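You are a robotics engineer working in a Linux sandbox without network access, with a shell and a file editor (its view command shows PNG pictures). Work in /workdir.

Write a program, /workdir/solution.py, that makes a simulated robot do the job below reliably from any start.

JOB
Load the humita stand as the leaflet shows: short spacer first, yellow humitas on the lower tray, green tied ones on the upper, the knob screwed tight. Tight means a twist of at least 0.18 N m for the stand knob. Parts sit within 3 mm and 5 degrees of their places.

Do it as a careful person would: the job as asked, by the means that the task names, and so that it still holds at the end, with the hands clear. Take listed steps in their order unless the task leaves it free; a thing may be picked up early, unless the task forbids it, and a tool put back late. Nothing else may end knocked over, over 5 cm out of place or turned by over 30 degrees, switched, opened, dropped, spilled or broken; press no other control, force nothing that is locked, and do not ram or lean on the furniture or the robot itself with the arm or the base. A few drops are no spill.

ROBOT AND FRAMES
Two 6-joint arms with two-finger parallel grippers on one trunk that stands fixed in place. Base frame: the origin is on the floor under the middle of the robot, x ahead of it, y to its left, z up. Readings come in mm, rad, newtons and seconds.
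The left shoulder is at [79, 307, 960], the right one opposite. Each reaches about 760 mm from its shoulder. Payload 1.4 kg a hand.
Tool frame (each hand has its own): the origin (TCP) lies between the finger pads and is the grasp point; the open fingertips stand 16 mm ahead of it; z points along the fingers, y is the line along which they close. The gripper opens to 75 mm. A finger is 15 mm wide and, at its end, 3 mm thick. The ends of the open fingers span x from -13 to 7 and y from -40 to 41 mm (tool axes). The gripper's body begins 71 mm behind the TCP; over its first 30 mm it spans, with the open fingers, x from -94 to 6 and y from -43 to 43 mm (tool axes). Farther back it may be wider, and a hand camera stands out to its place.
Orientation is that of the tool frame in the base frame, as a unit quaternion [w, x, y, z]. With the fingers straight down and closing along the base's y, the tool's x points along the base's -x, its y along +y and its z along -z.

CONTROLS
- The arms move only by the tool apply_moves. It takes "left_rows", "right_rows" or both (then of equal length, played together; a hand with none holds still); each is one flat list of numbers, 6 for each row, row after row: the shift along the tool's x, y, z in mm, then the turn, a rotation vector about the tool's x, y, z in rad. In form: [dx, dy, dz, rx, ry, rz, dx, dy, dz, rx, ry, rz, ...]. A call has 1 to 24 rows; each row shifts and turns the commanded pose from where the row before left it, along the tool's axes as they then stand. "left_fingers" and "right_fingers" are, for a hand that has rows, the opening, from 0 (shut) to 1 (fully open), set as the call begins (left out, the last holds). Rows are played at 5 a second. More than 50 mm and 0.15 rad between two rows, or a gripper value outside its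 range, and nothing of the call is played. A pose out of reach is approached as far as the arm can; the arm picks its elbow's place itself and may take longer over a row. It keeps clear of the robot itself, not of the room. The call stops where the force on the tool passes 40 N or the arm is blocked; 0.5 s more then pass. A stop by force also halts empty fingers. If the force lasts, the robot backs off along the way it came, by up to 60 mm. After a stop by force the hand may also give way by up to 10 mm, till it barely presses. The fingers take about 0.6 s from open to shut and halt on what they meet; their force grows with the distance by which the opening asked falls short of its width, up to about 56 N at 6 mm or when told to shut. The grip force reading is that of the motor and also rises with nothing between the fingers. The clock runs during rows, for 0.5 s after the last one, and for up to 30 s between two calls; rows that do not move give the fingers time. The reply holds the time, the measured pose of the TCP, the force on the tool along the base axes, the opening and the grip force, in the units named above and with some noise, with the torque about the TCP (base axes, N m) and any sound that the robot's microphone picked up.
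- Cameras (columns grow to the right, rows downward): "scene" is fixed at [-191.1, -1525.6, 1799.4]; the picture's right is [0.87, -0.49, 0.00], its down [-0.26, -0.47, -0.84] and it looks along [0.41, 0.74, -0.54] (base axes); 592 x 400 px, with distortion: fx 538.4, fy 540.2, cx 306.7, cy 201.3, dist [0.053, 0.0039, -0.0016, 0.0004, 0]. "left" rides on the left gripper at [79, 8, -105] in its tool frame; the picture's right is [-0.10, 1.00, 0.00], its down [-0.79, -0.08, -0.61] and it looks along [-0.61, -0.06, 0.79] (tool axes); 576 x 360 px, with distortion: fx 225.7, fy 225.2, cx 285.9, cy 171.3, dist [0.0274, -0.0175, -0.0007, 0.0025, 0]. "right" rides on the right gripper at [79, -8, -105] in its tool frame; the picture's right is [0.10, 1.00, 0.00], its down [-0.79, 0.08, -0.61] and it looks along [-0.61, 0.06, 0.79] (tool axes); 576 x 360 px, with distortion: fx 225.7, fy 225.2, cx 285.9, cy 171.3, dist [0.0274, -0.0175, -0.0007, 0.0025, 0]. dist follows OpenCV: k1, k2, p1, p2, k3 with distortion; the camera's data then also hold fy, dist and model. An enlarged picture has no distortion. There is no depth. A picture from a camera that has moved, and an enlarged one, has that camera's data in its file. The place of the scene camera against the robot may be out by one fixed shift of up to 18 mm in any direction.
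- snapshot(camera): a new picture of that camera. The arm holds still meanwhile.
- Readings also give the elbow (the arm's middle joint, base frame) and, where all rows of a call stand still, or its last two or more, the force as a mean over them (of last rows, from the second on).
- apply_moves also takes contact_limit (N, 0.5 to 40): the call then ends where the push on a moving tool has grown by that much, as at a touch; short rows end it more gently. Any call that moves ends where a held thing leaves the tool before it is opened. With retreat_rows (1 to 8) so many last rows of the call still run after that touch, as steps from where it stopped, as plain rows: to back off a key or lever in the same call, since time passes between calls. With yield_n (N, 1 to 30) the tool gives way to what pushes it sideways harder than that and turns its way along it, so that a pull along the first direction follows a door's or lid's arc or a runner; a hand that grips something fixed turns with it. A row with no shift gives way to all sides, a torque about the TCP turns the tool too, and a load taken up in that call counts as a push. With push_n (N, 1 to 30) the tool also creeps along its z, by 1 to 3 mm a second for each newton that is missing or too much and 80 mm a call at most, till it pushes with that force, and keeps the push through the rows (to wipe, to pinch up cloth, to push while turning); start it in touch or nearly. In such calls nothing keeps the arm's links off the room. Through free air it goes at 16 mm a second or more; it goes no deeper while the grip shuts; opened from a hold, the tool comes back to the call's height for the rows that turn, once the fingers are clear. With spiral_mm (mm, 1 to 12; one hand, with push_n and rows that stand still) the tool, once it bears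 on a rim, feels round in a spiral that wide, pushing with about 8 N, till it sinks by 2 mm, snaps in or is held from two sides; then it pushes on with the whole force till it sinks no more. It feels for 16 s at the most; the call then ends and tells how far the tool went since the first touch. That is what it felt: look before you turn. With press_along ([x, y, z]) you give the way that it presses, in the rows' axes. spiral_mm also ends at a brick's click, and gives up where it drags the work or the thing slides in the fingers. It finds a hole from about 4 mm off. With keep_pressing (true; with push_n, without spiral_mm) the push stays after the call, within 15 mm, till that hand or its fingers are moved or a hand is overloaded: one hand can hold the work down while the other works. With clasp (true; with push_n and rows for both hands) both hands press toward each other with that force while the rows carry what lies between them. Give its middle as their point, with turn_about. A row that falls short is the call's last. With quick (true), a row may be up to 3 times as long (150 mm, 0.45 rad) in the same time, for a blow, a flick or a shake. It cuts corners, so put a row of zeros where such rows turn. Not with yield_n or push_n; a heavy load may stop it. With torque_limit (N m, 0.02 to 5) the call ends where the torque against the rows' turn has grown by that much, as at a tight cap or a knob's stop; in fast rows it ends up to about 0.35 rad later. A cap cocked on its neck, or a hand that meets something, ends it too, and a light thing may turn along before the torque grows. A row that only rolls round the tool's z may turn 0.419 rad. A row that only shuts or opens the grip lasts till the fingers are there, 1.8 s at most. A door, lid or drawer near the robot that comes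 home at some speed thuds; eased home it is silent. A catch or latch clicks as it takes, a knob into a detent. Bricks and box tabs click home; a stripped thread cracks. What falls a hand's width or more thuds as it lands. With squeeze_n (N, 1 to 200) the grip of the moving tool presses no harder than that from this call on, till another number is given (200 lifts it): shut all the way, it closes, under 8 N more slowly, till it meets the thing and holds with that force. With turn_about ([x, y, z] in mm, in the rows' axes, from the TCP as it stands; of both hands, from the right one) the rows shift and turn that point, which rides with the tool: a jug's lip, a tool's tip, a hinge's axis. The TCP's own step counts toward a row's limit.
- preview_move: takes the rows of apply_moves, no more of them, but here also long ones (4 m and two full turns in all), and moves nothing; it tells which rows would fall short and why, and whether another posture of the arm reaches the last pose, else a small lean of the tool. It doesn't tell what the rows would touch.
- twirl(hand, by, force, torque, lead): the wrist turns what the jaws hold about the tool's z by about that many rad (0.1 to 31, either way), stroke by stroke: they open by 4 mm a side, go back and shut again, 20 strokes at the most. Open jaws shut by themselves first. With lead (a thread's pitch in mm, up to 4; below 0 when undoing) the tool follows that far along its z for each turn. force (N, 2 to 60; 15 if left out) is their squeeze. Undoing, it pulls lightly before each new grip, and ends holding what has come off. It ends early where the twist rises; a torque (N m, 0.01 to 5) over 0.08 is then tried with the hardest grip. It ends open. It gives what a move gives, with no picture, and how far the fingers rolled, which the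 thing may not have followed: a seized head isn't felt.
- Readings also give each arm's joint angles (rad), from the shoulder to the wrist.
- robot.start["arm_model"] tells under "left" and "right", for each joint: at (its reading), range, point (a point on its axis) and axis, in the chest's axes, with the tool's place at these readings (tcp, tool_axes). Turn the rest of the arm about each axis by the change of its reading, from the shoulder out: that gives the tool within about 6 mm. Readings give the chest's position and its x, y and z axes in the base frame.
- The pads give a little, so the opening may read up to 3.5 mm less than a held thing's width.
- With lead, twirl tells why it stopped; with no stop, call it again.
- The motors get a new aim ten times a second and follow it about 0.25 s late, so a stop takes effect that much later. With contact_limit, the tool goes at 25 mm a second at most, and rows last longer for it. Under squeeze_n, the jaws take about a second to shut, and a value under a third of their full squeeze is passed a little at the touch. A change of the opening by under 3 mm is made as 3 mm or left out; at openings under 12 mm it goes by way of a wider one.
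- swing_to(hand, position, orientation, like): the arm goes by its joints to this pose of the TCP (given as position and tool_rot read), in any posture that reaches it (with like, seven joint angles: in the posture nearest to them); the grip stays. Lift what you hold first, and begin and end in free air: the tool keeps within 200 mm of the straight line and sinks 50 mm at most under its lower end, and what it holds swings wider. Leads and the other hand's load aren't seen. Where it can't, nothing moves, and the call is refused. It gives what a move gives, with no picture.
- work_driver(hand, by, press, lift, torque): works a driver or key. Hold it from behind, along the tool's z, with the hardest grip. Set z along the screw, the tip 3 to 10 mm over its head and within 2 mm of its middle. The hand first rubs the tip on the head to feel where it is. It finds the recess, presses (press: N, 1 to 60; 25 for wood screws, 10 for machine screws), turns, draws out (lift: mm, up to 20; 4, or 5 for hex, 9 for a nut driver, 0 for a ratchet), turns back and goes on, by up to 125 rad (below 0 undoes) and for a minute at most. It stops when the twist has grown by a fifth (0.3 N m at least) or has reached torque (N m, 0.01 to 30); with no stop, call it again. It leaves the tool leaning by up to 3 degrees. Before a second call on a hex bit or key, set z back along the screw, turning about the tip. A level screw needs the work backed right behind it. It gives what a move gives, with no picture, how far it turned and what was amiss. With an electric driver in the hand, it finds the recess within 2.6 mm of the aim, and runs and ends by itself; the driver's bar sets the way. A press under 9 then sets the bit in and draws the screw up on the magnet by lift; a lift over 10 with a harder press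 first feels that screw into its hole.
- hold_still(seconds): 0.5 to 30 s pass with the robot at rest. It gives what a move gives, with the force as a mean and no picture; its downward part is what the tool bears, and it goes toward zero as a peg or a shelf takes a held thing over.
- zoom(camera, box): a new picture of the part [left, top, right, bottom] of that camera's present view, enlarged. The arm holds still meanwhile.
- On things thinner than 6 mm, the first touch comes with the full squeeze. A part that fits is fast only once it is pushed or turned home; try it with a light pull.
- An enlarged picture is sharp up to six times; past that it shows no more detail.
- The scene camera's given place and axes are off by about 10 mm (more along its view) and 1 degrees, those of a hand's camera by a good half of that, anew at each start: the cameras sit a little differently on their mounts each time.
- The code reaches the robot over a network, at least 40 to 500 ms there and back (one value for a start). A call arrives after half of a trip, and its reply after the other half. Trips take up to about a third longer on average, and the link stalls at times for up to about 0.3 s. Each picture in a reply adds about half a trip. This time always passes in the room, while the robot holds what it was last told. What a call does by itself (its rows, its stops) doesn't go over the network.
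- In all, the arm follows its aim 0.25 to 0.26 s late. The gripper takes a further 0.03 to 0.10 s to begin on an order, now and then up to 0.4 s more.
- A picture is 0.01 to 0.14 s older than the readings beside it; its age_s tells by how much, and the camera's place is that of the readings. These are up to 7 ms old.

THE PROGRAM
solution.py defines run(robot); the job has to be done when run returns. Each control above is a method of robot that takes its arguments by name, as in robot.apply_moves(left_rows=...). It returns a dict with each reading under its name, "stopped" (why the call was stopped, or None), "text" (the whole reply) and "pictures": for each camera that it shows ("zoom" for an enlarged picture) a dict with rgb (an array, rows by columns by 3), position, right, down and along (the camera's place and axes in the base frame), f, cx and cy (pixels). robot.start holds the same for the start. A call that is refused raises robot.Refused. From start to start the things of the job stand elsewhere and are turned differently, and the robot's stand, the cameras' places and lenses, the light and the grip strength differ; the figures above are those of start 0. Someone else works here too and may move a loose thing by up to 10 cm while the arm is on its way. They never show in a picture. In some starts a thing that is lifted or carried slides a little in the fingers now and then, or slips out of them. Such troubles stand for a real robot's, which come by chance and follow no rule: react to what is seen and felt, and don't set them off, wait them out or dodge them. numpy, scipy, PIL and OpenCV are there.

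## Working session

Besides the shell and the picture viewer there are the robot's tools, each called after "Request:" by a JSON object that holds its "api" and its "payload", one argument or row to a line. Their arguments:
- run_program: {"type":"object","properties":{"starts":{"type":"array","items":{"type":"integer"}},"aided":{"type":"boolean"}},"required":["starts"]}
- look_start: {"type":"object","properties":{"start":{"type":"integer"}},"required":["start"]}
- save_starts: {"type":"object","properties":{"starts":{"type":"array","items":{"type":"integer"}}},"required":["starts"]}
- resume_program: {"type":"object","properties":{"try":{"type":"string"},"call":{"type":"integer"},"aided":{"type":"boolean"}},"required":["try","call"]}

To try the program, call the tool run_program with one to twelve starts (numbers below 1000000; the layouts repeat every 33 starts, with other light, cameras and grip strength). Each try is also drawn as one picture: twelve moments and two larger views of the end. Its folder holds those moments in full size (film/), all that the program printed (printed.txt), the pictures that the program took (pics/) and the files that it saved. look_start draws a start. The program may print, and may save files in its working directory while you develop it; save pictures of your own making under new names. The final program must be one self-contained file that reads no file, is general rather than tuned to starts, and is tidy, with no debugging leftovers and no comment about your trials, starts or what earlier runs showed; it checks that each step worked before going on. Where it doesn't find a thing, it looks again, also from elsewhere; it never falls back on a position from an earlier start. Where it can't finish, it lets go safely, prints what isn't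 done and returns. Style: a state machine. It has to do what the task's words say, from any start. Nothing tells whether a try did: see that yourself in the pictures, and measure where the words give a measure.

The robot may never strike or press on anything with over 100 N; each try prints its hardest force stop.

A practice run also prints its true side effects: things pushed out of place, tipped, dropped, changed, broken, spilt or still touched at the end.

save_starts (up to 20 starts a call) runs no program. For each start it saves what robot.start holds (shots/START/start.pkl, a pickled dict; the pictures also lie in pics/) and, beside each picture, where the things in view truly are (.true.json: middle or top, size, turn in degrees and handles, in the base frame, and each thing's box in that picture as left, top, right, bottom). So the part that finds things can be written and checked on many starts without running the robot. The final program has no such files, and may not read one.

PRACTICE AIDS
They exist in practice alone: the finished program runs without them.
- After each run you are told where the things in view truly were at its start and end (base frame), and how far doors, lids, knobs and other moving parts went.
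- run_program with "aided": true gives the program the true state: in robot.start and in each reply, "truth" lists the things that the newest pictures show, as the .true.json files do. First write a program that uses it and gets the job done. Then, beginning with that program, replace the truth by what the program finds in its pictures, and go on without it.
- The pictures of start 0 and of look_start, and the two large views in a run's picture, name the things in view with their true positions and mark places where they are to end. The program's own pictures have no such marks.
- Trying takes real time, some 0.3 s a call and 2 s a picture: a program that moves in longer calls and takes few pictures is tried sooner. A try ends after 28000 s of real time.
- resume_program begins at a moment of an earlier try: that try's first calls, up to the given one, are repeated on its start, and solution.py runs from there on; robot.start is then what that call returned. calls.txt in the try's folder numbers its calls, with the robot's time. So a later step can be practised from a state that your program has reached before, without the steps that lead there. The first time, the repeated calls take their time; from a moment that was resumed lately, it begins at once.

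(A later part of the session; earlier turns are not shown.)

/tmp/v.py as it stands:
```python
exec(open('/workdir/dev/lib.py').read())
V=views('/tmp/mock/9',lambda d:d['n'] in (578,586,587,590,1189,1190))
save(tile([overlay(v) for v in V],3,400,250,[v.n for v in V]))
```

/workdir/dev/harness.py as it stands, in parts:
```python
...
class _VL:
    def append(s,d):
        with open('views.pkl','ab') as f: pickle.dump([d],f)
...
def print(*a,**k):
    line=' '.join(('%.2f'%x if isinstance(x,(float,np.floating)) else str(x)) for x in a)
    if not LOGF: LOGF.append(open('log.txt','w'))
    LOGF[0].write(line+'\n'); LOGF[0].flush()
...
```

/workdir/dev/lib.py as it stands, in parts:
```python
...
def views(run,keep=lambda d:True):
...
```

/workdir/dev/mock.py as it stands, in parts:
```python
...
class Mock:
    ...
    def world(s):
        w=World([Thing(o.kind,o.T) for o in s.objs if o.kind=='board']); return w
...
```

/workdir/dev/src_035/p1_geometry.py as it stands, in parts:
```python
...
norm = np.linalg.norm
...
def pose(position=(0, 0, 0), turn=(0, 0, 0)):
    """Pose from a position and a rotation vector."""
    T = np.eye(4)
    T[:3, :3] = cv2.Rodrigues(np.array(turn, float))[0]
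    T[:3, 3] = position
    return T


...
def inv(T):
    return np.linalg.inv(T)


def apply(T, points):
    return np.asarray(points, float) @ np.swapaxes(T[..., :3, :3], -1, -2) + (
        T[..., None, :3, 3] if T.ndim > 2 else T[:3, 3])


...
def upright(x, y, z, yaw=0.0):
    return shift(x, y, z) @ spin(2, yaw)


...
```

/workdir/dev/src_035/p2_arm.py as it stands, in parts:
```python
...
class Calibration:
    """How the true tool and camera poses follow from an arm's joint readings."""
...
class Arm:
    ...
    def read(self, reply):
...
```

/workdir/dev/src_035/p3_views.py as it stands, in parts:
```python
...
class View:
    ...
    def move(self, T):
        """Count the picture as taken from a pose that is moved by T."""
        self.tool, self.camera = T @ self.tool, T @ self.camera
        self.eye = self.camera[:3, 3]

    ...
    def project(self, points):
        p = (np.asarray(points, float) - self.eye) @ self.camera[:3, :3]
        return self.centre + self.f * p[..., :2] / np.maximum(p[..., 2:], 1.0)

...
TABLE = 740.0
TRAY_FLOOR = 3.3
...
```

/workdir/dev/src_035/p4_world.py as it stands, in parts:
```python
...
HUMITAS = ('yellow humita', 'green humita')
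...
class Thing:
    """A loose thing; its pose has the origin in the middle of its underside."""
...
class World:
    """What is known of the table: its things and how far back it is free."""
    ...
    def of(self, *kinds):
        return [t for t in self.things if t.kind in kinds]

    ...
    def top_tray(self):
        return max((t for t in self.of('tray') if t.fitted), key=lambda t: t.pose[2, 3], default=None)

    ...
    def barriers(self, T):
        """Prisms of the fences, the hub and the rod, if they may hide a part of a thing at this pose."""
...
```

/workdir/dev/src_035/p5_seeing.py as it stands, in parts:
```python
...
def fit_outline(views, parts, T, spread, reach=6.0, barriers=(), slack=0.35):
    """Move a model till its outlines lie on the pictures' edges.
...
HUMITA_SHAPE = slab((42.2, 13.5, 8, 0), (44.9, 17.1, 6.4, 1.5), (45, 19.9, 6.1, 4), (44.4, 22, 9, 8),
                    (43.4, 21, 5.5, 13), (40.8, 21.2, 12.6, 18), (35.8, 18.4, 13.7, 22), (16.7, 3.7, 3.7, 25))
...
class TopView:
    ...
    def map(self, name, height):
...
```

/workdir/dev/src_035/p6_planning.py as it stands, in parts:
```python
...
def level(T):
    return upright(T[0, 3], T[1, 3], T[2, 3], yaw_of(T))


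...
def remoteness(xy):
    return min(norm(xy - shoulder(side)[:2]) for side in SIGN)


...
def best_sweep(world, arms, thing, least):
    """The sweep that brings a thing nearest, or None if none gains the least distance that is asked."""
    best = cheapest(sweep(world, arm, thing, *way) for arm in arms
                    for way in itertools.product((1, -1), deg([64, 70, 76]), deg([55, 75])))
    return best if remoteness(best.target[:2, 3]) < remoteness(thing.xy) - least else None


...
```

```bash
cd /workdir && cat src/p9*; cat dev/build.sh; cat dev/harness.py
```

```text
# ---------------------------------------------------------------- the job

MOST_TROUBLES = 14
MOST_SLIDES = 5
MOST_SQUARINGS = 3
MOST_TRANSFERS = 60


def tolerated(humita):
    """The share of the tolerance that a humita may use up; it grows each time that the humita is laid."""
    return 0.66 + 0.05 * humita.tries if humita.tries < 7 else 2.0


class Job:
    """The state machine: each state is a method that returns the next one, or None at the end."""

    def __init__(self, robot):
        self.robot, self.cell = robot, Cell(robot)
        self.world, self.arms = self.cell.world, self.cell.arms
        self.eyes = Eyes(self.cell)
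        self.hands = Hands(self.cell, self.eyes)
        self.plan = None
        self.transfer, self.arrives = None, False       # the transfer under way; whether it ends on the stand
        self.pocket = None                              # its target in the top tray's frame, for a humita
        self.calibrated = self.reviewed = self.tight = self.done = False
        self.troubles = self.slides = self.transfers = self.searches = 0

    def advance(self, state):
        try:
            return state()
        except Exception as why:
            print('Trouble:', why)
            self.troubles += 1
            if isinstance(why, Cramped):
                self.world.margin = max(self.world.margin - 2, -MARGIN)
            return None if state == self.finish else self.recover if self.troubles <= MOST_TROUBLES else self.finish

    def calibrate(self):
        if not self.cell.active:
            self.cell.spread_arms()
        self.calibrated = self.eyes.calibrate()
        if not self.calibrated:
            raise Trouble('the pictures of the trays do not tell how the arms stand')
        return self.survey

    def survey(self):
        """Look over the whole table, and once more from other places if something is not found."""
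        views = self.eyes.overviews(OVERVIEW)
        try:
            self.take_stock(views)
        except Unseen:
            self.take_stock(views + self.eyes.overviews(SECOND_OVERVIEW))
        if not self.world.begun:
            self.plan = Plan(self.world, self.arms, choose_spot(self.world, self.arms))
        return self.choose

    def take_stock(self, views):
        """Find all things, on the stand first; the more searches have been in vain, the less has to show of them."""
        lenience = 0.1 * np.clip(self.searches - 1, 0, 5)
        self.searches += 1
        if self.world.begun:
            self.search_stand(views, lenience)
        self.eyes.take_stock(views, lenience)
        due = self.plan.due() if self.plan and self.world.of('foot') else None
        if due in self.eyes.missing() and due not in HUMITAS:
            self.search_rod(due)
        if self.eyes.missing():
            raise Unseen('cannot find: ' + ', '.join(self.eyes.missing()))
        self.searches = 0

    def search_stand(self, views, lenience):
        """Measure the stand anew, and find what lies loose on it."""
        foot, = self.world.of('foot')
        self.world.things = [t for t in self.world.things if t.on_table or t.fitted]
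        self.eyes.follow_stand(views)
        self.eyes.locate_stand(self.cell.nearest_arm(foot.pose[:3, 3]))
        if self.world.top_tray():
            self.eyes.search_top_tray(lenience)
        else:
            self.check_foot()

    def search_rod(self, kind):
        """A part that is due and nowhere else may have dropped down the rod."""
        foot, = self.world.of('foot')
        part = Thing(kind, Plan(self.world, self.arms, foot.pose).targets(kind)[0])
        self.world.things.append(part)
        try:
            self.check_seat(self.cell.nearest_arm(foot.pose[:3, 3]), part)
        finally:
            if not part.fitted:
                self.world.things.remove(part)

    def choose(self):
        self.transfers += 1
        if self.transfers > MOST_TRANSFERS:
            return self.finish
        if not self.plan.due():
            return self.review if self.tight else self.tighten
        if self.plan.due() in ('long spacer', 'knob') and not self.reviewed:
            return self.review
        if not self.world.loose('foot'):
            self.plan.spot = self.world.of('foot')[0].pose
        self.transfer, self.arrives = self.plan.next()
        if isinstance(self.transfer, Sweep):
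            return self.draw_in
        return self.aim if self.arrives and self.transfer.thing.kind != 'foot' else self.fetch

    def draw_in(self):
        self.hands.draw_in(self.transfer.arm, self.transfer.thing)
        return self.survey

    def aim(self):
        """Refer the target to the stand as the arm that is to bring the thing sees it."""
        _, arm, thing, _, target = self.transfer
        if thing.kind in HUMITAS:
            self.pocket = inv(level(self.world.top_tray().pose)) @ target
        else:
            self.eyes.locate_rod(arm)
            self.transfer = self.transfer._replace(target=self.world.of('foot')[0].pose @ inv(self.plan.spot) @ target)
        return self.fetch

    def fetch(self):
        """Take the thing. If it sits in the hand so that the arm can't get it to its target, it is set aside."""
        _, arm, thing, grasp, target = self.transfer
        arm.failures.append(level(thing.pose) @ grasp)
        self.hands.take(arm, thing, grasp)
        if thing.kind != 'foot':
            self.hands.lift(arm)
        if thing.kind in HUMITAS and not arm.reaches(shift(z=[4, 10]) @ target @ thing.grasp):
            self.transfer, self.arrives = self.plan.aside(thing), False
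            if not self.transfer:
                raise Trouble('no place to put the %s down' % thing.kind)
        return self.deliver

    def deliver(self):
        _, arm, thing, _, target = self.transfer
        if not self.arrives:
            self.hands.put(arm, target)
        elif thing.kind == 'foot':
            self.hands.slide(arm, target)
        elif thing.kind in HUMITAS:
            self.hands.lay(arm, self.pocket)
        elif thing.kind == 'knob':
            self.hands.start_knob(arm, target)
        else:
            self.hands.thread(arm, target)
        return self.check

    def check(self):
        """See whether the thing has ended where it was to go."""
        _, arm, thing, *_ = self.transfer
        arm.failures.pop()
        self.world.margin = MARGIN
        if not self.arrives:
            self.eyes.locate(arm, thing)
        elif thing.kind == 'foot':
            self.eyes.locate_stand(arm)
            self.slides += 1
            self.check_foot()
        elif thing.kind in HUMITAS:
            self.check_humita(thing)
        elif not self.check_seat(arm, thing):
            raise Trouble('the %s is not on its seat' % thing.kind)
        return self.choose

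    def check_foot(self):
        """The foot is well placed if the job can be done from where it stands about as well as was planned."""
        foot, = self.world.of('foot')
        miss = inv(self.plan.spot) @ foot.pose
        foot.fitted = True
        if max(norm(miss[:2, 3]) / 4, abs(wrap(yaw_of(miss), np.pi / 2)) / deg(5)) > 1:
            here, planned = (rehearse(self.world, self.arms, spot, 130) for spot in (foot.pose, self.plan.spot))
            foot.fitted = here < planned + 2 * self.slides or self.slides >= MOST_SLIDES

    def check_seat(self, arm, part):
        """A part counts as fitted only if it shows on the rod."""
        part.fitted = True
        try:
            seated = self.eyes.is_seated(arm, part)
        finally:
            part.fitted = False
        part.fitted = seated
        return seated

    def check_humita(self, humita):
        """A humita that is not well within the tolerance stays loose, and will be laid again."""
        self.reviewed = False
        share = self.eyes.misplacement(self.cell.nearest_arm(humita.pose[:3, 3]), humita)
        humita.tries += 1
        humita.fitted = share < tolerated(humita)

    def tighten(self):
        tray = self.world.top_tray()
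        arm, *strokes = knob_strokes(self.world, self.arms, upright(*tray.xy, TABLE + STEPS[-1][1]))
        knob, = self.world.of('knob')
        if not self.check_seat(arm, knob):
            raise Trouble('the knob is not on the rod')
        gap = knob.pose[2, 3] - tray.pose[2, 3] - tray.height
        self.hands.screw(arm, upright(*knob.xy, knob.pose[2, 3] - gap), *strokes, gap)
        if self.eyes.knob_gap(arm) > 3:
            raise Trouble('the knob is tight but not down')
        self.tight = True
        return self.review

    def review(self):
        """See whether the humitas on the top tray have kept their places."""
        for humita in self.world.of(HUMITAS[self.plan.due() != 'long spacer']):
            arm = self.cell.nearest_arm(humita.pose[:3, 3])
            if self.eyes.misplacement(arm, humita, thorough=False) > tolerated(humita) + 0.15:
                humita.fitted = False
                return self.choose
        self.done = self.tight
        return self.finish if self.done else self.square_tray

    def square_tray(self):
        """A tray has some play on the rod; it is turned to the middle of that, where its pockets belong."""
        (foot,), tray = self.world.of('foot'), self.world.top_tray()
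        hold = best_grasp(self.world, self.arms, tray)
        if hold and tray.tries < MOST_SQUARINGS:
            arm, grasp = hold
            if self.plan.due() == 'long spacer' and not tray.tries:
                self.eyes.locate_rod(arm)
            self.eyes.locate_stand(arm)
            if abs(wrap(yaw_of(foot.pose) - yaw_of(tray.pose), np.pi / 2)) > deg(0.9):
                tray.tries += 1
                self.hands.turn_tray(arm, tray, grasp, yaw_of(foot.pose))
                return self.square_tray
        self.reviewed = True
        return self.choose

    def resting_places(self, thing):
        """Where a held thing can be put down after a trouble: where it came from, or at a free place."""
        if thing.on_table:
            yield level(thing.pose)
        transfer = self.plan.aside(thing)
        if transfer:
            yield transfer.target

    def free_hand(self):
        arm = self.cell.active
        if arm:
            self.hands.withdraw(arm, self.resting_places(arm.held))

    def recover(self):
        """Get the hand free, and look at everything anew."""
        self.free_hand()
        return self.survey if self.calibrated else self.calibrate

    def finish(self):
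        if not self.done:
            left = [kind for kind, _ in STEPS[self.plan.step() if self.plan else 0:]]
            print('Not done:', ', '.join(left + ['tightening the knob'] * (not self.tight)) or 'the last look')
            self.free_hand()
        self.cell.park()
        return None


def run(robot):
    job = Job(robot)
    state = job.calibrate
    while state:
        state = job.advance(state)
#!/bin/bash
cd /workdir; cat src/p[1-9]* dev/harness.py > solution.py
if [ -f "$1" ]; then cat $1 >> solution.py; else echo "def run(robot): drive(robot${1:+,$1})" >> solution.py; fi
python -m py_compile solution.py && rm -rf __pycache__


# ======== practice harness
import pickle,time,traceback,io,os,glob,zlib
np.set_printoptions(precision=1,suppress=True,linewidth=200)
NAMES={'steamer stand foot':'foot','steamer tray':'tray','short spacer':'short spacer','long spacer':'long spacer','stand knob':'knob','cheese humita':'yellow humita','sweet humita':'green humita','cheese humita board':'board','sweet humita board':'board'}
class Spy:
    def __init__(s,robot): s.r=robot; s.n=0; s.start=robot.start; s.Refused=robot.Refused; s.clock=0; s.truth=None; s.last=None
    def __getattr__(s,name):
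        f=getattr(s.r,name)
        def call(**k):
            s.n+=1
            rep=f(**k); s.last=rep
            s.clock=rep.get('clock',s.clock)
            if rep.get('truth'): s.truth=rep['truth']
            odd={a:b for a,b in rep.items() if not a.startswith(('left_','right_','chest','stops so','stopped in')) and 'joints allow' not in a and a not in('clock','text','pictures','truth') and b}
            if odd: print('   [%d %s]'%(s.n,name),odd)
            return rep
        return call
class Pk(pickle.Pickler):
    def persistent_id(s,o):
        if isinstance(o,Spy): return ('robot',)
        if isinstance(o,type) and globals().get(o.__name__) is o and o.__module__==__name__: return ('class',o.__name__)
        if isinstance(o,dict) and 'steel' in o and 'covered' in o: return ('empty',)
        if isinstance(o,dict) and 'text' in o and 'pictures' in o: return ('value',{k:v for k,v in o.items() if k!='pictures'})
        if isinstance(o,np.ndarray) and o.ndim==3 and o.dtype==np.uint8: return ('jpg',cv2.imencode('.jpg',o,[1,97])[1].tobytes())
class Un(pickle.Unpickler):
    def persistent_load(s,p):
        if p[0]=='jpg': return cv2.imdecode(np.frombuffer(p[1],'u1'),1)
        return s.robot if p[0]=='robot' else globals()[p[1]] if p[0]=='class' else {} if p[0]=='empty' else p[1]
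def restore(path,robot=None):
    u=Un(open(path,'rb')); u.robot=robot; return u.load()
def show(t,arrives):
    T=t.target@t.grasp
    print('== %s%s %s tilt %.0f cost %.1f from'%('' if arrives else 'aside ',t.thing.kind,t.arm.side,np.degrees(lean(t.grasp)),t.cost),t.thing.pose[:3,3],'to',t.target[:3,3],'yaw %.0f'%np.degrees(yaw_of(t.target)))
class _VL:
    def append(s,d):
        with open('views.pkl','ab') as f: pickle.dump([d],f)
VLOG=_VL()
LIMIT=7500
_init=View.__init__
def _logged(s,picture,arm=None):
    _init(s,picture,arm)
    if arm:
        import sys
        who=[];f=sys._getframe(1)
        while f and len(who)<5:
            if not f.f_code.co_name.startswith(('<','photograph','run','drive')): who.append(f.f_code.co_name)
            f=f.f_back
        h=arm.held
        VLOG.append(dict(n=arm.robot.n,who=who,jpg=cv2.imencode('.jpg',s.rgb,[1,97])[1].tobytes(),f=s.f,centre=s.centre,given=s.given,side=arm.side,q=s.q,play=s.play,width=s.width,cal=arm.cal.x,colour=arm.table_colour,
            held=h and (h.kind,h.grasp.copy()),things=[(t.kind,t.pose.copy(),t.fitted) for t in JOB.world.things],truth=arm.robot.truth))
View.__init__=_logged
_print=print
LOGF=[]
def print(*a,**k):
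    line=' '.join(('%.2f'%x if isinstance(x,(float,np.floating)) else str(x)) for x in a)
    if not LOGF: LOGF.append(open('log.txt','w'))
    LOGF[0].write(line+'\n'); LOGF[0].flush()
def D(a): return np.degrees(a)
def tline(*keys):
    return ' | '.join('%s %s %g %s'%(t['name'].split()[0][:3]+t['name'].split()[-1][:2],','.join('%g'%c for c in t['centre']),t['yaw'],t.get('tilt') or '') for t in JOB.robot.truth or [] if NAMES.get(t['name']) in keys)
def around(cls,name):
    def deco(f):
        old=getattr(cls,name)
        def new(*a,**k): return f(lambda:old(*a,**k),*a,**k)
        new.__name__=name; setattr(cls,name,new)
    return deco
def dpose(A,B):
    if B is None: return 'NONE'
    X=inv(A)@B; return '%s %s'%(X[:3,3],D(turn_of(X)))
@around(Job,'fetch')
def _(go,s): show(s.transfer,s.arrives); return go()
@around(Job,'draw_in')
def _(go,s):
    t=s.transfer; print('== sweep',t.thing.kind,t.arm.side,t.thing.xy,'to',t.target[:2,3],len(t.path)); return go()
@around(Job,'take_stock')
def _(go,s,views):
    try: return go()
    finally: print('  things',' '.join('%s%s(%.0f,%.0f)'%(t.kind[:2],'*'*int(t.fitted),*t.xy) for t in s.world.things),'missing',s.eyes.missing(),'spot',s.plan and s.plan.spot[:2,3])
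@around(Eyes,'calibrate')
def _(go,s):
    r=go(); c=s.calibrator; print('  cal',r,[c.count(a) for a in s.cell.arms],c.sightings and float(np.median(np.abs(c.solve())))); return r
LAST={}
_measure=measure
def measure(*a,**k):
    r=_measure(*a,**k); LAST['bo']=r[1]; return r
_fit=fit_outline
def fit_outline(*a,**k):
    r=_fit(*a,**k); LAST['fit']=r[1:]; return r
_ft=find_tray
def find_tray(*a,**k):
    r=_ft(*a,**k); LAST['n']=r[1]; return r
_me=match_edges
def match_edges(views,T,*a,**k):
    r=_me(views,T,*a,**k); print('  edges',JOB.robot.n,dpose(T,r[0]),float(r[1])); return r
@around(Eyes,'remeasure')
def _(go,s,arm,t,*a):
    r=go(); print('  meas',arm.robot.n,dpose(t.pose,r),LAST['n'] if t.kind=='tray' else float(LAST['bo'])); return r
@around(Eyes,'inspect')
def _(go,s,arm):
    g=arm.held.grasp; LAST.clear(); go(); print('  inhand',arm.robot.n,dpose(inv(g),inv(arm.held.grasp)) if arm.held.grasp is not g else 'NONE',LAST.get('n',''),np.array(LAST.get('fit',[]))*100,'w',arm.width,'tilt',[t.get('tilt') for t in arm.robot.truth or [] if NAMES.get(t['name'])==arm.held.kind and t.get('tilt')])
@around(Eyes,'sight_top_tray')
def _(go,s,arm):
    t=s.world.top_tray(); T=t.pose; r=go(); print('  tray',arm.robot.n,dpose(T,t.pose if r else None),LAST['n'],'z %.1f tilt %.1f'%(t.pose[2,3]-TABLE,D(tilt_of(t.pose)))); return r
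@around(Eyes,'misplacement')
def _(go,s,arm,h,thorough=True):
    r=go(); X=min(inv(s.world.top_tray().pose@POCKETS)@h.pose,key=lambda X:norm(X[:2,3])); print('  POCKET' if thorough else '  pocket',arm.robot.n,h.pose[:2,3].round(),X[:3,3],float(D(wrap(yaw_of(X),np.pi))),'end %.1f'%(45*abs(X[2,0])),'share',float(r)); return r
@around(Arm,'anchor')
def _(go,s):
    T,was,t=s.tool,s.anchored,s.clock; go()
    if was and s.miss(T)>1: print('  anchor moved',s.robot.n,(s.tool-T)[:3,3],'dt',s.clock-t)
@around(Eyes,'knob_gap')
def _(go,s,arm):
    r=go(); print('  knob gap',float(r),LAST.get('fit'),tline('knob','tray','foot')); return r
@around(Arm,'settle')
def _(go,s,T,*a,**k):
    r=go()
    if not r: print('  unsettled',s.robot.n,apply(s.tool,k.get('point',(0,0,0)))-apply(T,k.get('point',(0,0,0))),D(turn_of(s.tool@inv(T))),'q',np.round(s.q,2).tolist(),'lag',s.lag*1000)
    return r
@around(Arm,'send')
def _(go,s,c,*a,**k):
    r=go()
    if r and 'torque' not in r: print('  send stop',s.robot.n,r[:50],'q',np.round(s.q,2).tolist(),'c',np.round(np.reshape(c,(-1,6))[-1:],2).tolist())
    return r
@around(Hands,'take')
def _(go,s,arm,t,g,*a):
    go(); print('  gripped',arm.robot.n,arm.width,arm.reply[arm.side+'_finger_force'],dpose(inv(g),inv(t.grasp)))
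@around(Hands,'sink')
def _(go,s,arm,seat,z,slack):
    r=go(); now=arm.tool@inv(arm.held.grasp); print('  sink',arm.robot.n,r,round(z-TABLE),now[:3,3]-(*seat[:2,3],z),D(turn_of(now@inv(seat)))); return r
@around(Hands,'roll')
def _(go,s,arm,centre,grasp,a,b,*x,**k):
    r=go()
    if b<a and (a-b>deg(13) or arm.moment[2]>0.15 or r): print('  roll',arm.robot.n,round(D(a-b)),(arm.tool@inv(grasp)-centre)[:3,3],'Mz',float(arm.moment[2]),'w',arm.width,r or '')
    return r
@around(Screwing,'note')
def _(go,s,*a):
    go()
    if s.seated: print('  seated %.2f of %.2f now +%.0f free %.2f'%(s.seated/6.283,s.way/6.283,D(s.turned-s.seated),np.median(s.free)),float(a[1]),s.tight)
@around(Hands,'rub')
def _(go,s,arm,seat,a):
    go(); print('  rubbed',((arm.tool@inv(arm.held.grasp))[:3,3]-(*seat[:2,3],TABLE)))
@around(Hands,'let_go')
def _(go,s,arm,at,rise):
    now=arm.tool@inv(arm.held.grasp); t=s.world.top_tray()
    if arm.held.kind in HUMITAS and at[2,3]>TABLE+20: print('  release',dpose(t.pose@JOB.pocket,now))
    go()
def _traced(name):
    old=getattr(Job,name)
    def new(s):
        try: return old(s)
        except Trouble: raise
        except Exception: print('EXC',traceback.format_exc()[-900:]); raise
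    new.__name__=name; setattr(Job,name,new)
for _n in 'calibrate survey draw_in choose aim fetch deliver check tighten review square_tray recover finish'.split(): _traced(_n)
def resync(job,robot):
    for arm in job.arms:
        try: arm.read(robot.start)
        except Exception as e: pass
        arm.anchored=False
def drive(robot,resume=None,first=None,stop=None):
    global JOB
    t0=time.time()
    spy=Spy(robot)
    if resume:
        d=restore(glob.glob('/workdir/runs/'+resume)[0],spy); JOB=d['job']; spy.n=d['n']; spy.start=d['start']; spy.first=robot.start; upgrade(JOB); state=getattr(JOB,d['state'])
    else:
        JOB=Job(spy); state=JOB.calibrate
    job=JOB
    try:
        if first: state=first(job) 
        while state:
            if state.__name__ not in('aim','fetch','check'): Pk(open('ck_%04d.pkl'%spy.n,'wb')).dump(dict(job=job,n=spy.n,state=state.__name__,start={'pictures':{k:{a:b for a,b in v.items() if a!='rgb'} for k,v in spy.start['pictures'].items()}}))
            if state.__name__ not in('aim','fetch','deliver','check'): print('#### call %d t=%.0f real %.0f cpu %.0f %s'%(spy.n,spy.clock,time.time()-t0,time.process_time(),state.__name__))
            if stop and stop(job,state) or time.time()-t0>LIMIT: break
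            state=job.advance(state) if hasattr(job,'advance') else state()
        Pk(open('end_%04d.pkl'%spy.n,'wb')).dump(dict(job=job,n=spy.n,state='choose',start={'pictures':{k:{a:b for a,b in v.items() if a!='rgb'} for k,v in spy.start['pictures'].items()}}))
    except Exception:
        print(traceback.format_exc()[-900:])
    finally:
        print('#### end call %d t=%.0f real %.0f done %s troubles %d'%(spy.n,spy.clock,time.time()-t0,job.done,job.troubles))
@around(Hands,'turn_tray')
def _(go,s,arm,tray,g,yaw):
    print('== square',arm.side,'tilt %.0f'%D(lean(g)),'miss',float(D(wrap(yaw-yaw_of(tray.pose),np.pi/2))),tline('foot','tray')); go()
def upgrade(job):
    job.__dict__.setdefault('reviewed',False)
    for a in job.arms: a.__dict__.setdefault('failures',[np.eye(4)])
    for t in job.world.things: t.__dict__.setdefault('tries',t.__dict__.get('layings',0))

    job.world.__dict__.setdefault('margin',MARGIN)
@around(Hands,'is_caught')
def _(go,s,arm):
    ends=[]; g=arm.glide
    def glide(*a,**k): g(*a,**k); ends.append(arm.tool[:3,3])
    arm.glide=glide
    try: r=go()
    finally: del arm.glide
    print('  caught',arm.robot.n,r,float(norm(ends[0]-ends[1]))); return r
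PROBE_SPAN=False
@around(Hands,'enters')
def _(go,s,arm,seat):
    r=go()
    if PROBE_SPAN and arm.held.kind=='knob' and r:
        s.is_caught(arm); s.sink(arm,seat,TABLE+ROD_TOP-8.5,3.0)
    return r
```

```bash
cd /workdir && ls runs | tr '\n' ' ' | cut -c1-3000; echo; for d in runs/*_start13 runs/*_start46 runs/*_start79; do echo "## $d"; grep -E "^(==|Trouble|Not done|#### end)" $d/log.txt | cut -c1-170 | tail -12; done; cat dev/lib.py
```

```text
020_start22 021_start22 022_start22 023_start22 024_start22 025_start22 026_start1 026_start12 026_start22 026_start3 027_start0 027_start11 027_start14 027_start15 027_start16 027_start17 027_start18 027_start2 027_start5 027_start6 027_start8 027_start9 028_start0 028_start11 028_start14 028_start15 028_start16 028_start17 028_start18 028_start2 028_start5 028_start6 028_start8 028_start9 029_start19 029_start20 029_start21 029_start23 029_start25 029_start26 029_start27 029_start28 029_start29 029_start30 029_start31 029_start4 030_start20 031_start4 032_start4 034_start66 034_start67 034_start68 034_start69 034_start70 034_start71 034_start72 034_start73 034_start74 034_start79 034_start81 034_start90 035_start116 035_start117 035_start118 035_start119 035_start120 035_start121 036_start108 036_start109 036_start110 036_start111 036_start113 036_start115 036_start122 036_start124 036_start125 036_start126 036_start127 036_start128 

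## runs/*_start13
## runs/*_start46
## runs/034_start79
Trouble: no way to move the long spacer
Trouble: no way to move the long spacer
Trouble: no way to move the long spacer
Trouble: no way to move the long spacer
Trouble: no way to move the long spacer
Trouble: no way to move the long spacer
Trouble: no way to move the long spacer
Trouble: no way to move the long spacer
Trouble: no way to move the long spacer
Trouble: no way to move the long spacer
Not done: long spacer, tray, green humita, knob, tightening the knob
#### end call 887 t=1496 real 2271 done False troubles 15
import glob,pickle,sys,json,time
for _f in sorted(glob.glob('/workdir/src/p*.py')): exec(compile(open(_f).read(),_f,'exec'))
np.set_printoptions(precision=2,suppress=True,linewidth=170)
def save(im,name='s.png'): cv2.imwrite('/workdir/dev/'+name,np.ascontiguousarray(im[:,:,::-1]))
def gridded(v,plane,xs,ys,cell,step=10,lab=2):
    im=v.flatten(v.rgb,plane,np.arange(*xs,cell),np.arange(*ys,cell)); ov=im.copy()
    for x in range(int(np.ceil(xs[0]/step))*step,xs[1],step):
        u=int(round((x-xs[0])/cell)); cv2.line(ov,(u,0),(u,im.shape[0]),(255,255,0) if x else (255,0,0),1)
        if x%(lab*step)==0: cv2.putText(im,str(x),(u+2,12),0,.4,(255,255,0),1); cv2.putText(ov,str(x),(u+2,12),0,.4,(255,255,0),1)
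    for y in range(int(np.ceil(ys[0]/step))*step,ys[1],step):
        u=int(round((y-ys[0])/cell)); cv2.line(ov,(0,u),(im.shape[1],u),(255,255,0) if y else (255,0,0),1)
        if y%(lab*step)==0: cv2.putText(im,str(y),(2,u-2),0,.4,(255,255,0),1); cv2.putText(ov,str(y),(2,u-2),0,.4,(255,255,0),1)
    return cv2.addWeighted(im,.72,ov,.28,0)
class FakeArm:
    def __init__(s,side,x): s.side=side; s.cal=Calibration(side,x); s.failures=[]
def undump(d,arms):
    v=View.__new__(View); v.rgb=d['rgb']; v.f=d['f']; v.centre=d['centre']; v.size=np.array(v.rgb.shape[1::-1]); v.given=d['given']; v.arm=arms[d['side']]; v.q=d['q']; v.play=d['play']; v.width=d['width']; v.layers={}; v.screens=[]; v.update(); return v
def loadrun(name):
    D=pickle.load(open(f'/workdir/runs/{name}/log.pkl','rb')); D['arms']={s:FakeArm(s,x) for s,x in D['cal'].items()}
    D['views']=[(l[0],undump(l[1],D['arms']))+tuple(l[2:]) for l in D['log']]
    for a in D['arms'].values(): a.table_colour=table_colour([v[1] for v in D['views'] if v[0]=='survey' and v[1].arm is a])
    tt=np.array([T[:2,3] for k,T in D['truth'] if k=='tray']); mm=np.array([m[0][:2,3] for m in D['markers']])
    if len(mm)==2:
        tt=tt[np.argsort(tt[:,1])]; mm=mm[np.argsort(mm[:,1])]; ang=lambda p:np.arctan2(*(p[1]-p[0])[::-1])
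        D['fix']=shift(*mm.mean(0))@spin(2,ang(mm)-ang(tt))@shift(*-tt.mean(0))
    return D
def draw(v,T,clouds,im=None,col=(255,0,0),scale=1):
    im=cv2.resize(v.rgb,None,fx=scale,fy=scale,interpolation=cv2.INTER_CUBIC) if im is None else im
    for c in clouds:
        for p in (v.project(outline(v,apply(T,c),90)[0])+.5)*scale-.5: cv2.circle(im,(int(p[0]*8),int(p[1]*8)),5,col,-1,cv2.LINE_AA,3)
    return im
def tile(ims,cols,w,h,labels=None):
    out=[]
    for i,im in enumerate(ims):
        s=min(w/im.shape[1],h/im.shape[0]); im=cv2.resize(im,None,fx=s,fy=s,interpolation=cv2.INTER_CUBIC if s>1 else cv2.INTER_AREA)
        if im.ndim==2: im=np.dstack([im]*3)
        c=np.zeros((h,w,3),np.uint8); c[:im.shape[0],:im.shape[1]]=im[:h,:w]
        if labels: cv2.putText(c,str(labels[i]),(3,13),0,0.42,(255,255,0),1)
        out.append(c)
    while len(out)%cols: out.append(np.zeros((h,w,3),np.uint8))
    return np.vstack([np.hstack(out[i:i+cols]) for i in range(0,len(out),cols)])
def vlog(run):
    f=open((run if run[0]=='/' else (glob.glob(f'/workdir/runs/{run}') or sorted(glob.glob(f'/workdir/runs/{run}*')))[0])+'/views.pkl','rb'); out=[]
    while True:
        try: out+=pickle.load(f)
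        except (EOFError,pickle.UnpicklingError): return out
def views(run,keep=lambda d:True):
    out=[]
    for d in filter(keep,vlog(run)):
        a=FakeArm(d['side'],d['cal']); a.table_colour=d['colour']
        d['rgb']=cv2.imdecode(np.frombuffer(d['jpg'],'u1'),1)
        v=undump(d,{d['side']:a}); v.n=d['n']; v.who=d['who']; v.held=d['held']; v.truth=d['truth']
        v.world=World()
        for k,T,f in d['things']:
            t=Thing(k,T); t.fitted=f; v.world.things.append(t)
        out.append(v)
    return out
FULL={k:[c for c,_,_ in p] for k,p in OUTLINES.items()}
for k,h in (('short spacer',22),('long spacer',36)): FULL[k]=FULL[k]+[np.vstack([ring(12,0),ring(12,h)])]
FULL['foot']=FULL['foot']+[np.vstack([ring(4,130),ring(4,144),ring(3,146)])]
FULL['tray']=FULL['tray']+[np.vstack([ring(13.5,3),ring(13.5,30)])]
def overlay(v,scale=1):
    im=cv2.resize(v.rgb,None,fx=scale,fy=scale,interpolation=cv2.INTER_CUBIC)
    held=v.held and v.tool@inv(v.held[1])
    for t in v.world.things:
        if t.kind!='board' and v.depth(apply(t.pose,t.rim())).min()>20 and not (v.held and t.kind==v.held[0] and norm(t.xy-held[:2,3])<15): draw(v,t.pose,FULL[t.kind],im,(255,0,0),scale)
    if v.held and v.held[0]!='foot': draw(v,held,FULL[v.held[0]],im,(0,255,255),scale)
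    for s in(1,-1):
        for p in (v.project(apply(v.tool,finger_points(v.width,s)[:5]))+.5)*scale-.5: cv2.circle(im,(int(p[0]),int(p[1])),2,(255,255,0),-1)
    return im
def scatter(x,y,c,big,xr,yr,name,w=600,h=170):
    im=np.full((h,w,3),255,'u1'); P=lambda a,b:(int((a-xr[0])/(xr[1]-xr[0])*w),int((yr[1]-b)/(yr[1]-yr[0])*h))
    cv2.line(im,P(xr[0],0),P(xr[1],0),(0,0,0)); cv2.rectangle(im,(0,0),(w-1,h-1),(0,0,0))
    for a,b,k,g in zip(x,y,c,big):
        col=cv2.applyColorMap(np.uint8([[np.clip(k,0,1)*255]]),cv2.COLORMAP_JET)[0,0][::-1].tolist()
        cv2.drawMarker(im,P(a,b),(0,0,0),cv2.MARKER_TILTED_CROSS,10,2) if g else cv2.circle(im,P(a,b),2,col,-1)
    cv2.putText(im,'%s %s'%(name,yr),(3,13),0,.45,(0,0,0)); return imgrep: runs/*_start13/log.txt: No such file or directory
grep: runs/*_start46/log.txt: No such file or directory
```

```bash
cd /workdir && python dev/v.py 036_start111 4 484 490 517 520 593 596 686 689; cat dev/v.py
```

```text
exec(open('/workdir/dev/lib.py').read())
V=[v for v in views(sys.argv[1]) if any(int(a.split('-')[0])<=v.n<=int(a.split('-')[-1]) or a in v.who for a in sys.argv[3:] if a[0].isdigit()) or any(a in v.who[:1] for a in sys.argv[3:])]
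cols=int(sys.argv[2]); w=min(576,1440//cols)
save(tile([overlay(v) for v in V],cols,w,w*5//8,[f'{v.n} {v.arm.side[0]} '+'<'.join(v.who[:2]) for v in V]))
```

View /workdir/dev/s.png

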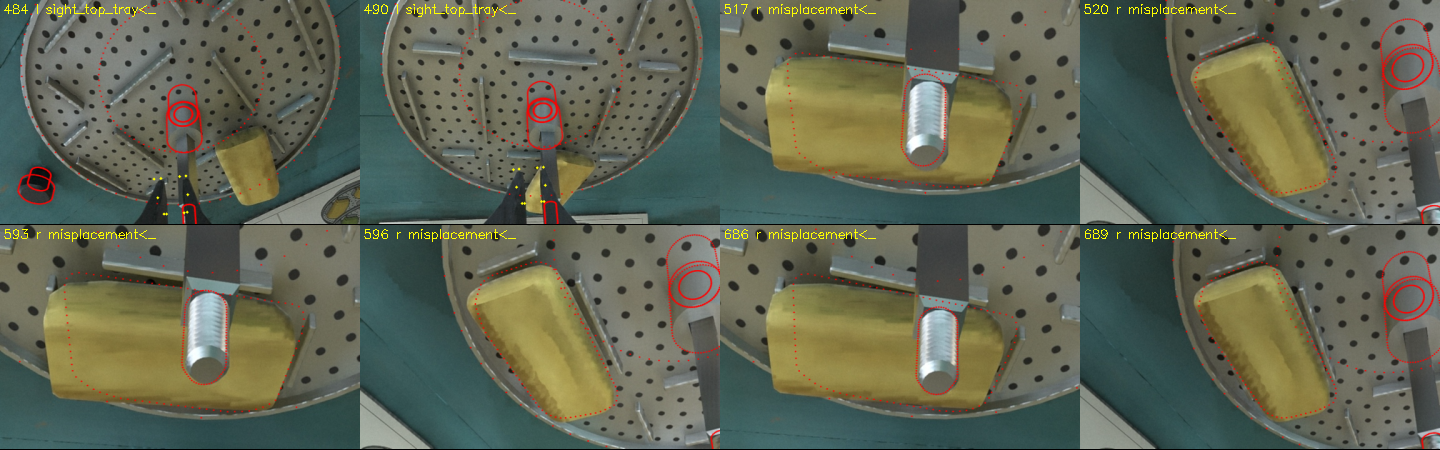

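```bash
cd /workdir && grep -vE "^  (tray|sink|anchor)" runs/034_start79/log.txt | cut -c1-220 | head -60; cat dev/a65.py; ls shots | tr '\n' ' '
```

```text
#### call 0 t=0 real 0 cpu 0 calibrate
  cal True [14, 12] 0.25
#### call 76 t=132 real 227 cpu 12 survey
  things bo(508,127) bo(518,-413) tr(737,109) tr(725,-499) fo(730,-225) ye(483,-41) ye(505,111) ye(522,304) ye(513,188) gr(519,-294) gr(521,-558) gr(515,-451) gr(517,-372) kn(581,-176) lo(792,-114) sh(696,-96) missing []
#### call 101 t=165 real 319 cpu 39 choose
== aside yellow humita left tilt 25 cost 1.2 from [482.9 -40.9 743.7] to [485. 390. 740.] yaw -165
  meas 103 NONE 0.02
  meas 105 NONE 0.02
Trouble: the yellow humita is not where it was
#### call 105 t=199 real 361 cpu 40 recover
#### call 107 t=204 real 367 cpu 40 survey
  things bo(511,152) bo(518,-413) tr(736,110) tr(725,-499) fo(730,-224) ye(521,305) ye(505,111) ye(512,188) ye(501,-139) gr(519,-295) gr(521,-558) gr(517,-373) gr(515,-451) kn(582,-175) lo(792,-114) sh(696,-96) missing [
#### call 132 t=236 real 485 cpu 84 choose
== aside yellow humita right tilt 30 cost 1.4 from [ 501.  -139.2  739.5] to [ 635. -330.  740.] yaw -15
  meas 134 [ 0.7 -0.3  0.4] [0.1 0.1 0.1] 1.00
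  meas 137 [-2.5 -0.1 -0.2] [-0.1  0.   0. ] 1.00
  gripped 139 43.00 6.70 [ 0.2 -0.1  1.5] [-0.2 -0.1 -0. ]
  inhand 141 [ 0.2  0.3 -1. ] [-0.  -0.6 -0.4]  [97.9 68.6] w 43.00 tilt []
  inhand 144 [ 0.5  0.1 -0.4] [-0.1  0.   0. ]  [100.   68.6] w 43.00 tilt [1]
  meas 150 [ 0.1 -1.  -0.2] [-0.  -0.1  1.2] 0.97
#### call 150 t=299 real 576 cpu 84 choose
== aside knob right tilt 25 cost 1.1 from [ 581.6 -175.5  740. ] to [ 455. -630.  740.] yaw -60
  meas 152 [-1.3 -1.7 -0.2] [ 0.  -0.1 -0. ] 0.64
  meas 155 [-1.1 -0.3 -0.1] [0.  0.1 0. ] 0.63
  gripped 158 35.00 28.90 [-0.1  0.   0.4] [ 0.1  0.  -0.2]
  inhand 160 NONE  [] w 35.00 tilt []
  inhand 164 NONE  [] w 35.00 tilt []
  meas 170 [ 2.8  2.  -0.1] [ 0.  -0.1 -0. ] 0.76
#### call 170 t=333 real 627 cpu 86 choose
== foot right tilt 55 cost 0.3 from [ 729.8 -224.4  739.9] to [490. -96. 740.] yaw -17
  meas 172 [-0.3 -2.3 -0. ] [0.2 0.4 0. ] 0.97
  meas 175 NONE 0.00
  meas 177 [2.3 2.2 0.1] [0.  0.1 0. ] 0.96
  meas 180 NONE 0.00
  gripped 183 9.80 57.80 [-1.1  0.2  0.5] [ 0.1  0.4 -0. ]
  meas 191 [-2.6 -1.9  0.4] [ 0.2 -0.3  0. ] 0.96
  edges 195 [ 1.2 -0.  -0.4] [ 0.  -0.  -0.3] 0.44
#### call 195 t=383 real 696 cpu 88 choose
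  edges 199 [-0.6 -0.3 -0.3] [ 0.  0. -0.] 0.45
== short spacer right tilt 50 cost 0.5 from [695.5 -95.6 739.8] to [487.8 -95.5 754. ] yaw -3
  meas 201 [ 0.1 -0.1  0.3] [-0.   0.1  0. ] 1.00
  meas 204 [-1.8 -1.8 -0.1] [ 0.  0. -0.] 0.98
  gripped 207 23.40 27.90 [0.9 0.6 3.3] [0.2 0.  0.4]
  inhand 209 NONE  [] w 23.40 tilt []
  inhand 212 NONE  [] w 23.40 tilt [1]
  rubbed [ -2.7   0.1 125.4]
  edges 228 [-0.4 -0.1 -0. ] [0. 0. 0.] 0.32
#### call 228 t=449 real 797 cpu 89 choose
  edges 234 [ 1.  -0.2  0.1] [ 0.   0.  -0.1] 0.51
== tray left tilt 55 cost 2.4 from [736.5 109.6 740.3] to [488.7 -96.  776. ] yaw -18
  meas 236 [ 1.1 -1.5  0. ] [-0.2  0.3 10.4] 179
  meas 239 [0.1 0.9 0. ] [0.  0.  0.2] 100
  gripped 242 26.20 57.00 [-0.6  0.2  1.6] [0.4 0.2 0.1]
  inhand 244 NONE 0 [] w 26.20 tilt [1]
  inhand 246 NONE 0 [] w 26.20 tilt [1]
#### call 259 t=512 real 895 cpu 91 choose
== yellow humita right tilt 30 cost 0.2 from [ 634.1 -330.7  739.8] to [ 558.  -119.3  779. ] yaw 71
  meas 262 [ 0.7 -0.3  0. ] [ 0.  -0.  -0.2] 0.97
  meas 265 [ 0.4  0.  -0.1] [-0.   0.1 -0.6] 0.99
  gripped 267 43.40 5.60 [0.7 0.1 2.4] [ 0.3 -0.1  0. ]
__name__='x'
exec(open('/workdir/dev/lay.py').read())
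import time
class FA:
    def __init__(s,side,far=0):
        s.side=side; x=np.zeros(len(Calibration.SPREAD)); x[3]=-far/15; s.cal=Calibration(side,x); s.held=None; s.weight=0; s.failures=[]
    reaches=Arm.reaches; leant=Arm.leant
TR=[]
_n=Plan.next
def nx(s):
    try: r=_n(s)
    except Trouble as e: TR.append('!'+str(e)); raise
    t,f=r; TR.append(f"{'' if f else '~'}{t.thing.kind[:2]}{t.arm.side[0].upper()}{'SWEEP%.0f'%remoteness(t.target[:2,3]) if isinstance(t,Sweep) else ''}:{t.cost:.1f}"); return r
Plan.next=nx
_r=rehearse
def rehearse(w,arms,spot,limit):
    TR.clear(); t0=time.time(); c=_r(w,arms,spot,limit); print('  ',spot[:2,3],'%.0f %.1fs'%(c,time.time()-t0),' '.join(TR),flush=True); return c
for n in map(int,sys.argv[2:]):
    print(n); choose_spot(layout(n),[FA('right',float(sys.argv[1])),FA('left',float(sys.argv[1]))])
0 1 10 11 12 13 14 15 16 17 18 19 2 20 21 22 23 24 25 26 27 28 29 3 30 31 32 37 4 46 5 6 7 8 9 
```

```bash
cd /workdir && cat > dev/a90.py <<'E'
exec(open('/workdir/dev/lib.py').read())
from multiprocessing import Pool
FL=HUMITA_SHAPE*(1,1,-1)+(0,0,25)
def two(vs,kind,T,cloud,world):
    T=level(T)
    for reach in (7.0,5.0,3.0):
        T,b,vis=fit_outline(vs,[(cloud,kind,1)],T,[5,5,3,0.15,0.15,0.1],reach,world.barriers(T))
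    return T,b,vis
def one(run):
    V=views(run,lambda d:d['who'][0]=='misplacement'); out=[]
    for a,b in zip(V,V[1:]):
        if b.n-a.n>5: continue
        w=b.world; tr=w.top_tray()
        def mid(v): 
            return min(v.world.of(*HUMITAS),key=lambda t:norm(v.project(apply(t.pose,(0,0,12)))-v.size/2)+1e4*t.on_table)
        h=mid(b)
        if norm(mid(a).xy-h.xy)>15: continue
        a.move(tr.pose@inv(a.world.top_tray().pose))
        r=[two([a,b],h.kind,h.pose,c,w) for c in (HUMITA_SHAPE,FL)]
        out.append((run,a.n,h.kind[:1],*[x for T,bo,vis in r for x in (bo,(inv(tr.pose)@T)[2,3]-TRAY_FLOOR)]))
        a.move(inv(tr.pose@inv(a.world.top_tray().pose)))
    return out
runs=[r.split('/')[-1] for r in sorted(glob.glob('/workdir/runs/03[56]*'))]+['028_start5']
with Pool(4) as p: R=sum(p.map(one,runs),[])
print(len(R))
for r in sorted(R,key=lambda r:r[3]-r[5])[:22]: print(r[0],r[1],r[2],'normal %.2f z %.1f flipped %.2f z %.1f'%r[3:])
d=np.array([r[3]-r[5] for r in R]); print(np.percentile(d,[5,10,25,50,75]))
E
nproc; time python dev/a90.py
cat > dev/a91.py <<'E'
exec(open('/workdir/dev/lib.py').read())
class FA:
    def __init__(s,side): s.side=side; s.cal=Calibration(side); s.held=None; s.weight=0; s.failures=[]
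a=FA('right')
for r in range(725,765,4):
    t=Thing('long spacer',upright(60+r*np.cos(.25),-300+r*np.sin(.25),TABLE)); w=World([t],back=860)
    s=best_sweep(w,[a],t,-1); print(r,remoteness(s.target[:2,3]))
E
python dev/a91.py; grep -h -A6 -i "long spacer" shots/13/*/*scene*.true.json shots/13/*scene*.true.json 2>/dev/null | head -12
```

```text
2
245
036_start111 517 y normal 0.86 z 0.9 flipped 0.99 z 1.3
036_start111 622 y normal 0.87 z 0.5 flipped 1.00 z 1.1
036_start111 686 y normal 0.88 z -1.1 flipped 0.99 z 0.9
036_start111 843 y normal 0.91 z -1.2 flipped 0.99 z 1.3
036_start111 593 y normal 0.95 z -0.1 flipped 1.00 z 1.2
036_start113 667 g normal 0.98 z 1.1 flipped 0.94 z -8.9
036_start109 490 g normal 0.98 z 1.9 flipped 0.94 z -0.7
036_start113 886 g normal 0.98 z 1.2 flipped 0.93 z -8.4
035_start121 539 g normal 0.95 z 1.4 flipped 0.90 z -2.1
036_start113 655 g normal 0.98 z 1.0 flipped 0.92 z -8.2
036_start113 446 y normal 0.91 z 1.3 flipped 0.85 z -0.3
036_start128 451 y normal 0.98 z -1.0 flipped 0.91 z -4.8
036_start113 892 g normal 0.93 z 1.2 flipped 0.86 z -0.3
036_start124 906 g normal 0.88 z -0.5 flipped 0.81 z -4.0
036_start111 1306 g normal 0.89 z -0.5 flipped 0.82 z -3.3
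035_start120 840 g normal 0.87 z -0.1 flipped 0.80 z -4.0
036_start109 551 g normal 0.98 z 1.3 flipped 0.91 z -0.3
036_start113 376 y normal 0.92 z -1.4 flipped 0.85 z -5.0
036_start113 434 y normal 1.00 z -0.7 flipped 0.92 z -9.6
036_start128 482 y normal 0.98 z -1.2 flipped 0.90 z -5.0
036_start109 351 y normal 0.96 z -1.2 flipped 0.88 z -4.7
036_start124 342 y normal 1.00 z -0.5 flipped 0.92 z -6.1
[0.06 0.08 0.12 0.16 0.2 ]
725 668.2023608016904
729 669.710052300896
733 667.5832612435975
737 677.1404110485345
741 687.9255970503918
745 700.9289758627132
749 715.214443723528
753 727.7426157624833
757 754.0112396464108
761 760.9999999999999
{"time_s": 0.0, "things": [{"name": "steamer stand foot", "centre": [727.0, -225.0, 813.0], "size": [140.0, 140.0, 146.0], "yaw": -97.0, "tilt": 0, "foot_top_z": [740.0, 886.0], "box": [240, 115, 291, 174]}, {"name": "short spacer", "centre": [693.0, -96.0, 751.0], "size": [25.0, 24.0, 22.0], "yaw": 33.0, "tilt": 0, "foot_top_z": [740.0, 762.0], "box": [251, 185, 262, 197]}, {"name": "steamer tray", "centre": [734.0, 109.0, 755.0], "size": [238.0, 238.0, 30.0], "yaw": 101.0, "tilt": 0, "foot_top_z": [740.0, 770.0], "box": [153, 210, 255, 302]}, {"name": "cheese humita", "centre": [479.0, -41.0, 756.0], "size": [90.0, 44.0, 25.0], "yaw": 83.0, "tilt": 4, "foot_top_z": [740.0, 772.0], "box": [312, 217, 343, 251]}, {"name": "cheese humita", "centre": [502.0, 111.0, 758.0], "size": [90.0, 44.0, 25.0], "yaw": -10.0, "tilt": 0, "foot_top_z": [746.0, 771.0], "box": [274, 267, 316, 302]}, {"name": "cheese humita", "centre": [511.0, 189.0, 758.0], "size": [90.0, 44.0, 25.0], "yaw": -4.0, "tilt": 0, "foot_top_z": [746.0, 771.0], "box": [255, 298, 300, 332]}, {"name": "cheese humita", "centre": [520.0, 306.0, 758.0], "size": [90.0, 44.0, 25.0],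 "yaw": 177.0, "tilt": 0, "foot_top_z": [746.0, 771.0], "box": [226, 347, 274, 373]}, {"name": "long spacer", "centre": [789.0, -114.0, 758.0], "size": [25.0, 24.0, 36.0], "yaw": 31.0, "tilt": 0, "foot_top_z": [740.0, 776.0], "box": [220, 165, 232, 182]}, {"name": "steamer tray", "centre": [720.0, -498.0, 755.0], "size": [238.0, 238.0, 30.0], "yaw": -95.0, "tilt": 0, "foot_top_z": [740.0, 770.0], "box": [266, 64, 343, 119]}, {"name": "sweet humita", "centre": [516.0, -293.0, 758.0], "size": [90.0, 44.0, 25.0], "yaw": 1.0, "tilt": 0, "foot_top_z": [746.0, 771.0], "box": [329, 143, 364, 165]}, {"name": "sweet humita", "centre": [514.0, -371.0, 758.0], "size": [90.0, 44.0, 25.0], "yaw": -6.0, "tilt": 0, "foot_top_z": [746.0, 771.0], "box": [339, 123, 373, 145]}, {"name": "sweet humita", "centre": [511.0, -449.0, 758.0], "size": [90.0, 44.0, 25.0], "yaw": 0.0, "tilt": 0, "foot_top_z": [746.0, 771.0], "box": [348, 106, 382, 125]}, {"name": "sweet humita", "centre": [517.0, -557.0, 758.0], "size": [90.0, 44.0, 25.0], "yaw": -166.0, "tilt": 0, "foot_top_z": [746.0, 771.0], "box": [358, 83, 389, 98]}, {"name": "stand knob", "centre": [576.0, -177.0, 756.0], "size": [36.0, 36.0, 33.0], "yaw": -97.0, "tilt": 0, "foot_top_z": [740.0, 773.0], "box": [303, 170, 317, 186]}, {"name": "sweet humita board", "centre": [513.0, -410.0, 743.0], "size": [320.0, 105.0, 6.0], "yaw": -92.0, "tilt": 0, "foot_top_z": [740.0, 746.0], "box": [323, 94, 394, 174]}, {"name": "cheese humita board", "centre": [507.0, 150.0, 743.0], "size": [320.0, 105.0, 6.0], "yaw": -96.0, "tilt": 0, "foot_top_z": [740.0, 746.0], "box": [227, 236, 339, 368]}]}
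real	0m14.432s
user	0m25.785s
sys	0m0.734s
```

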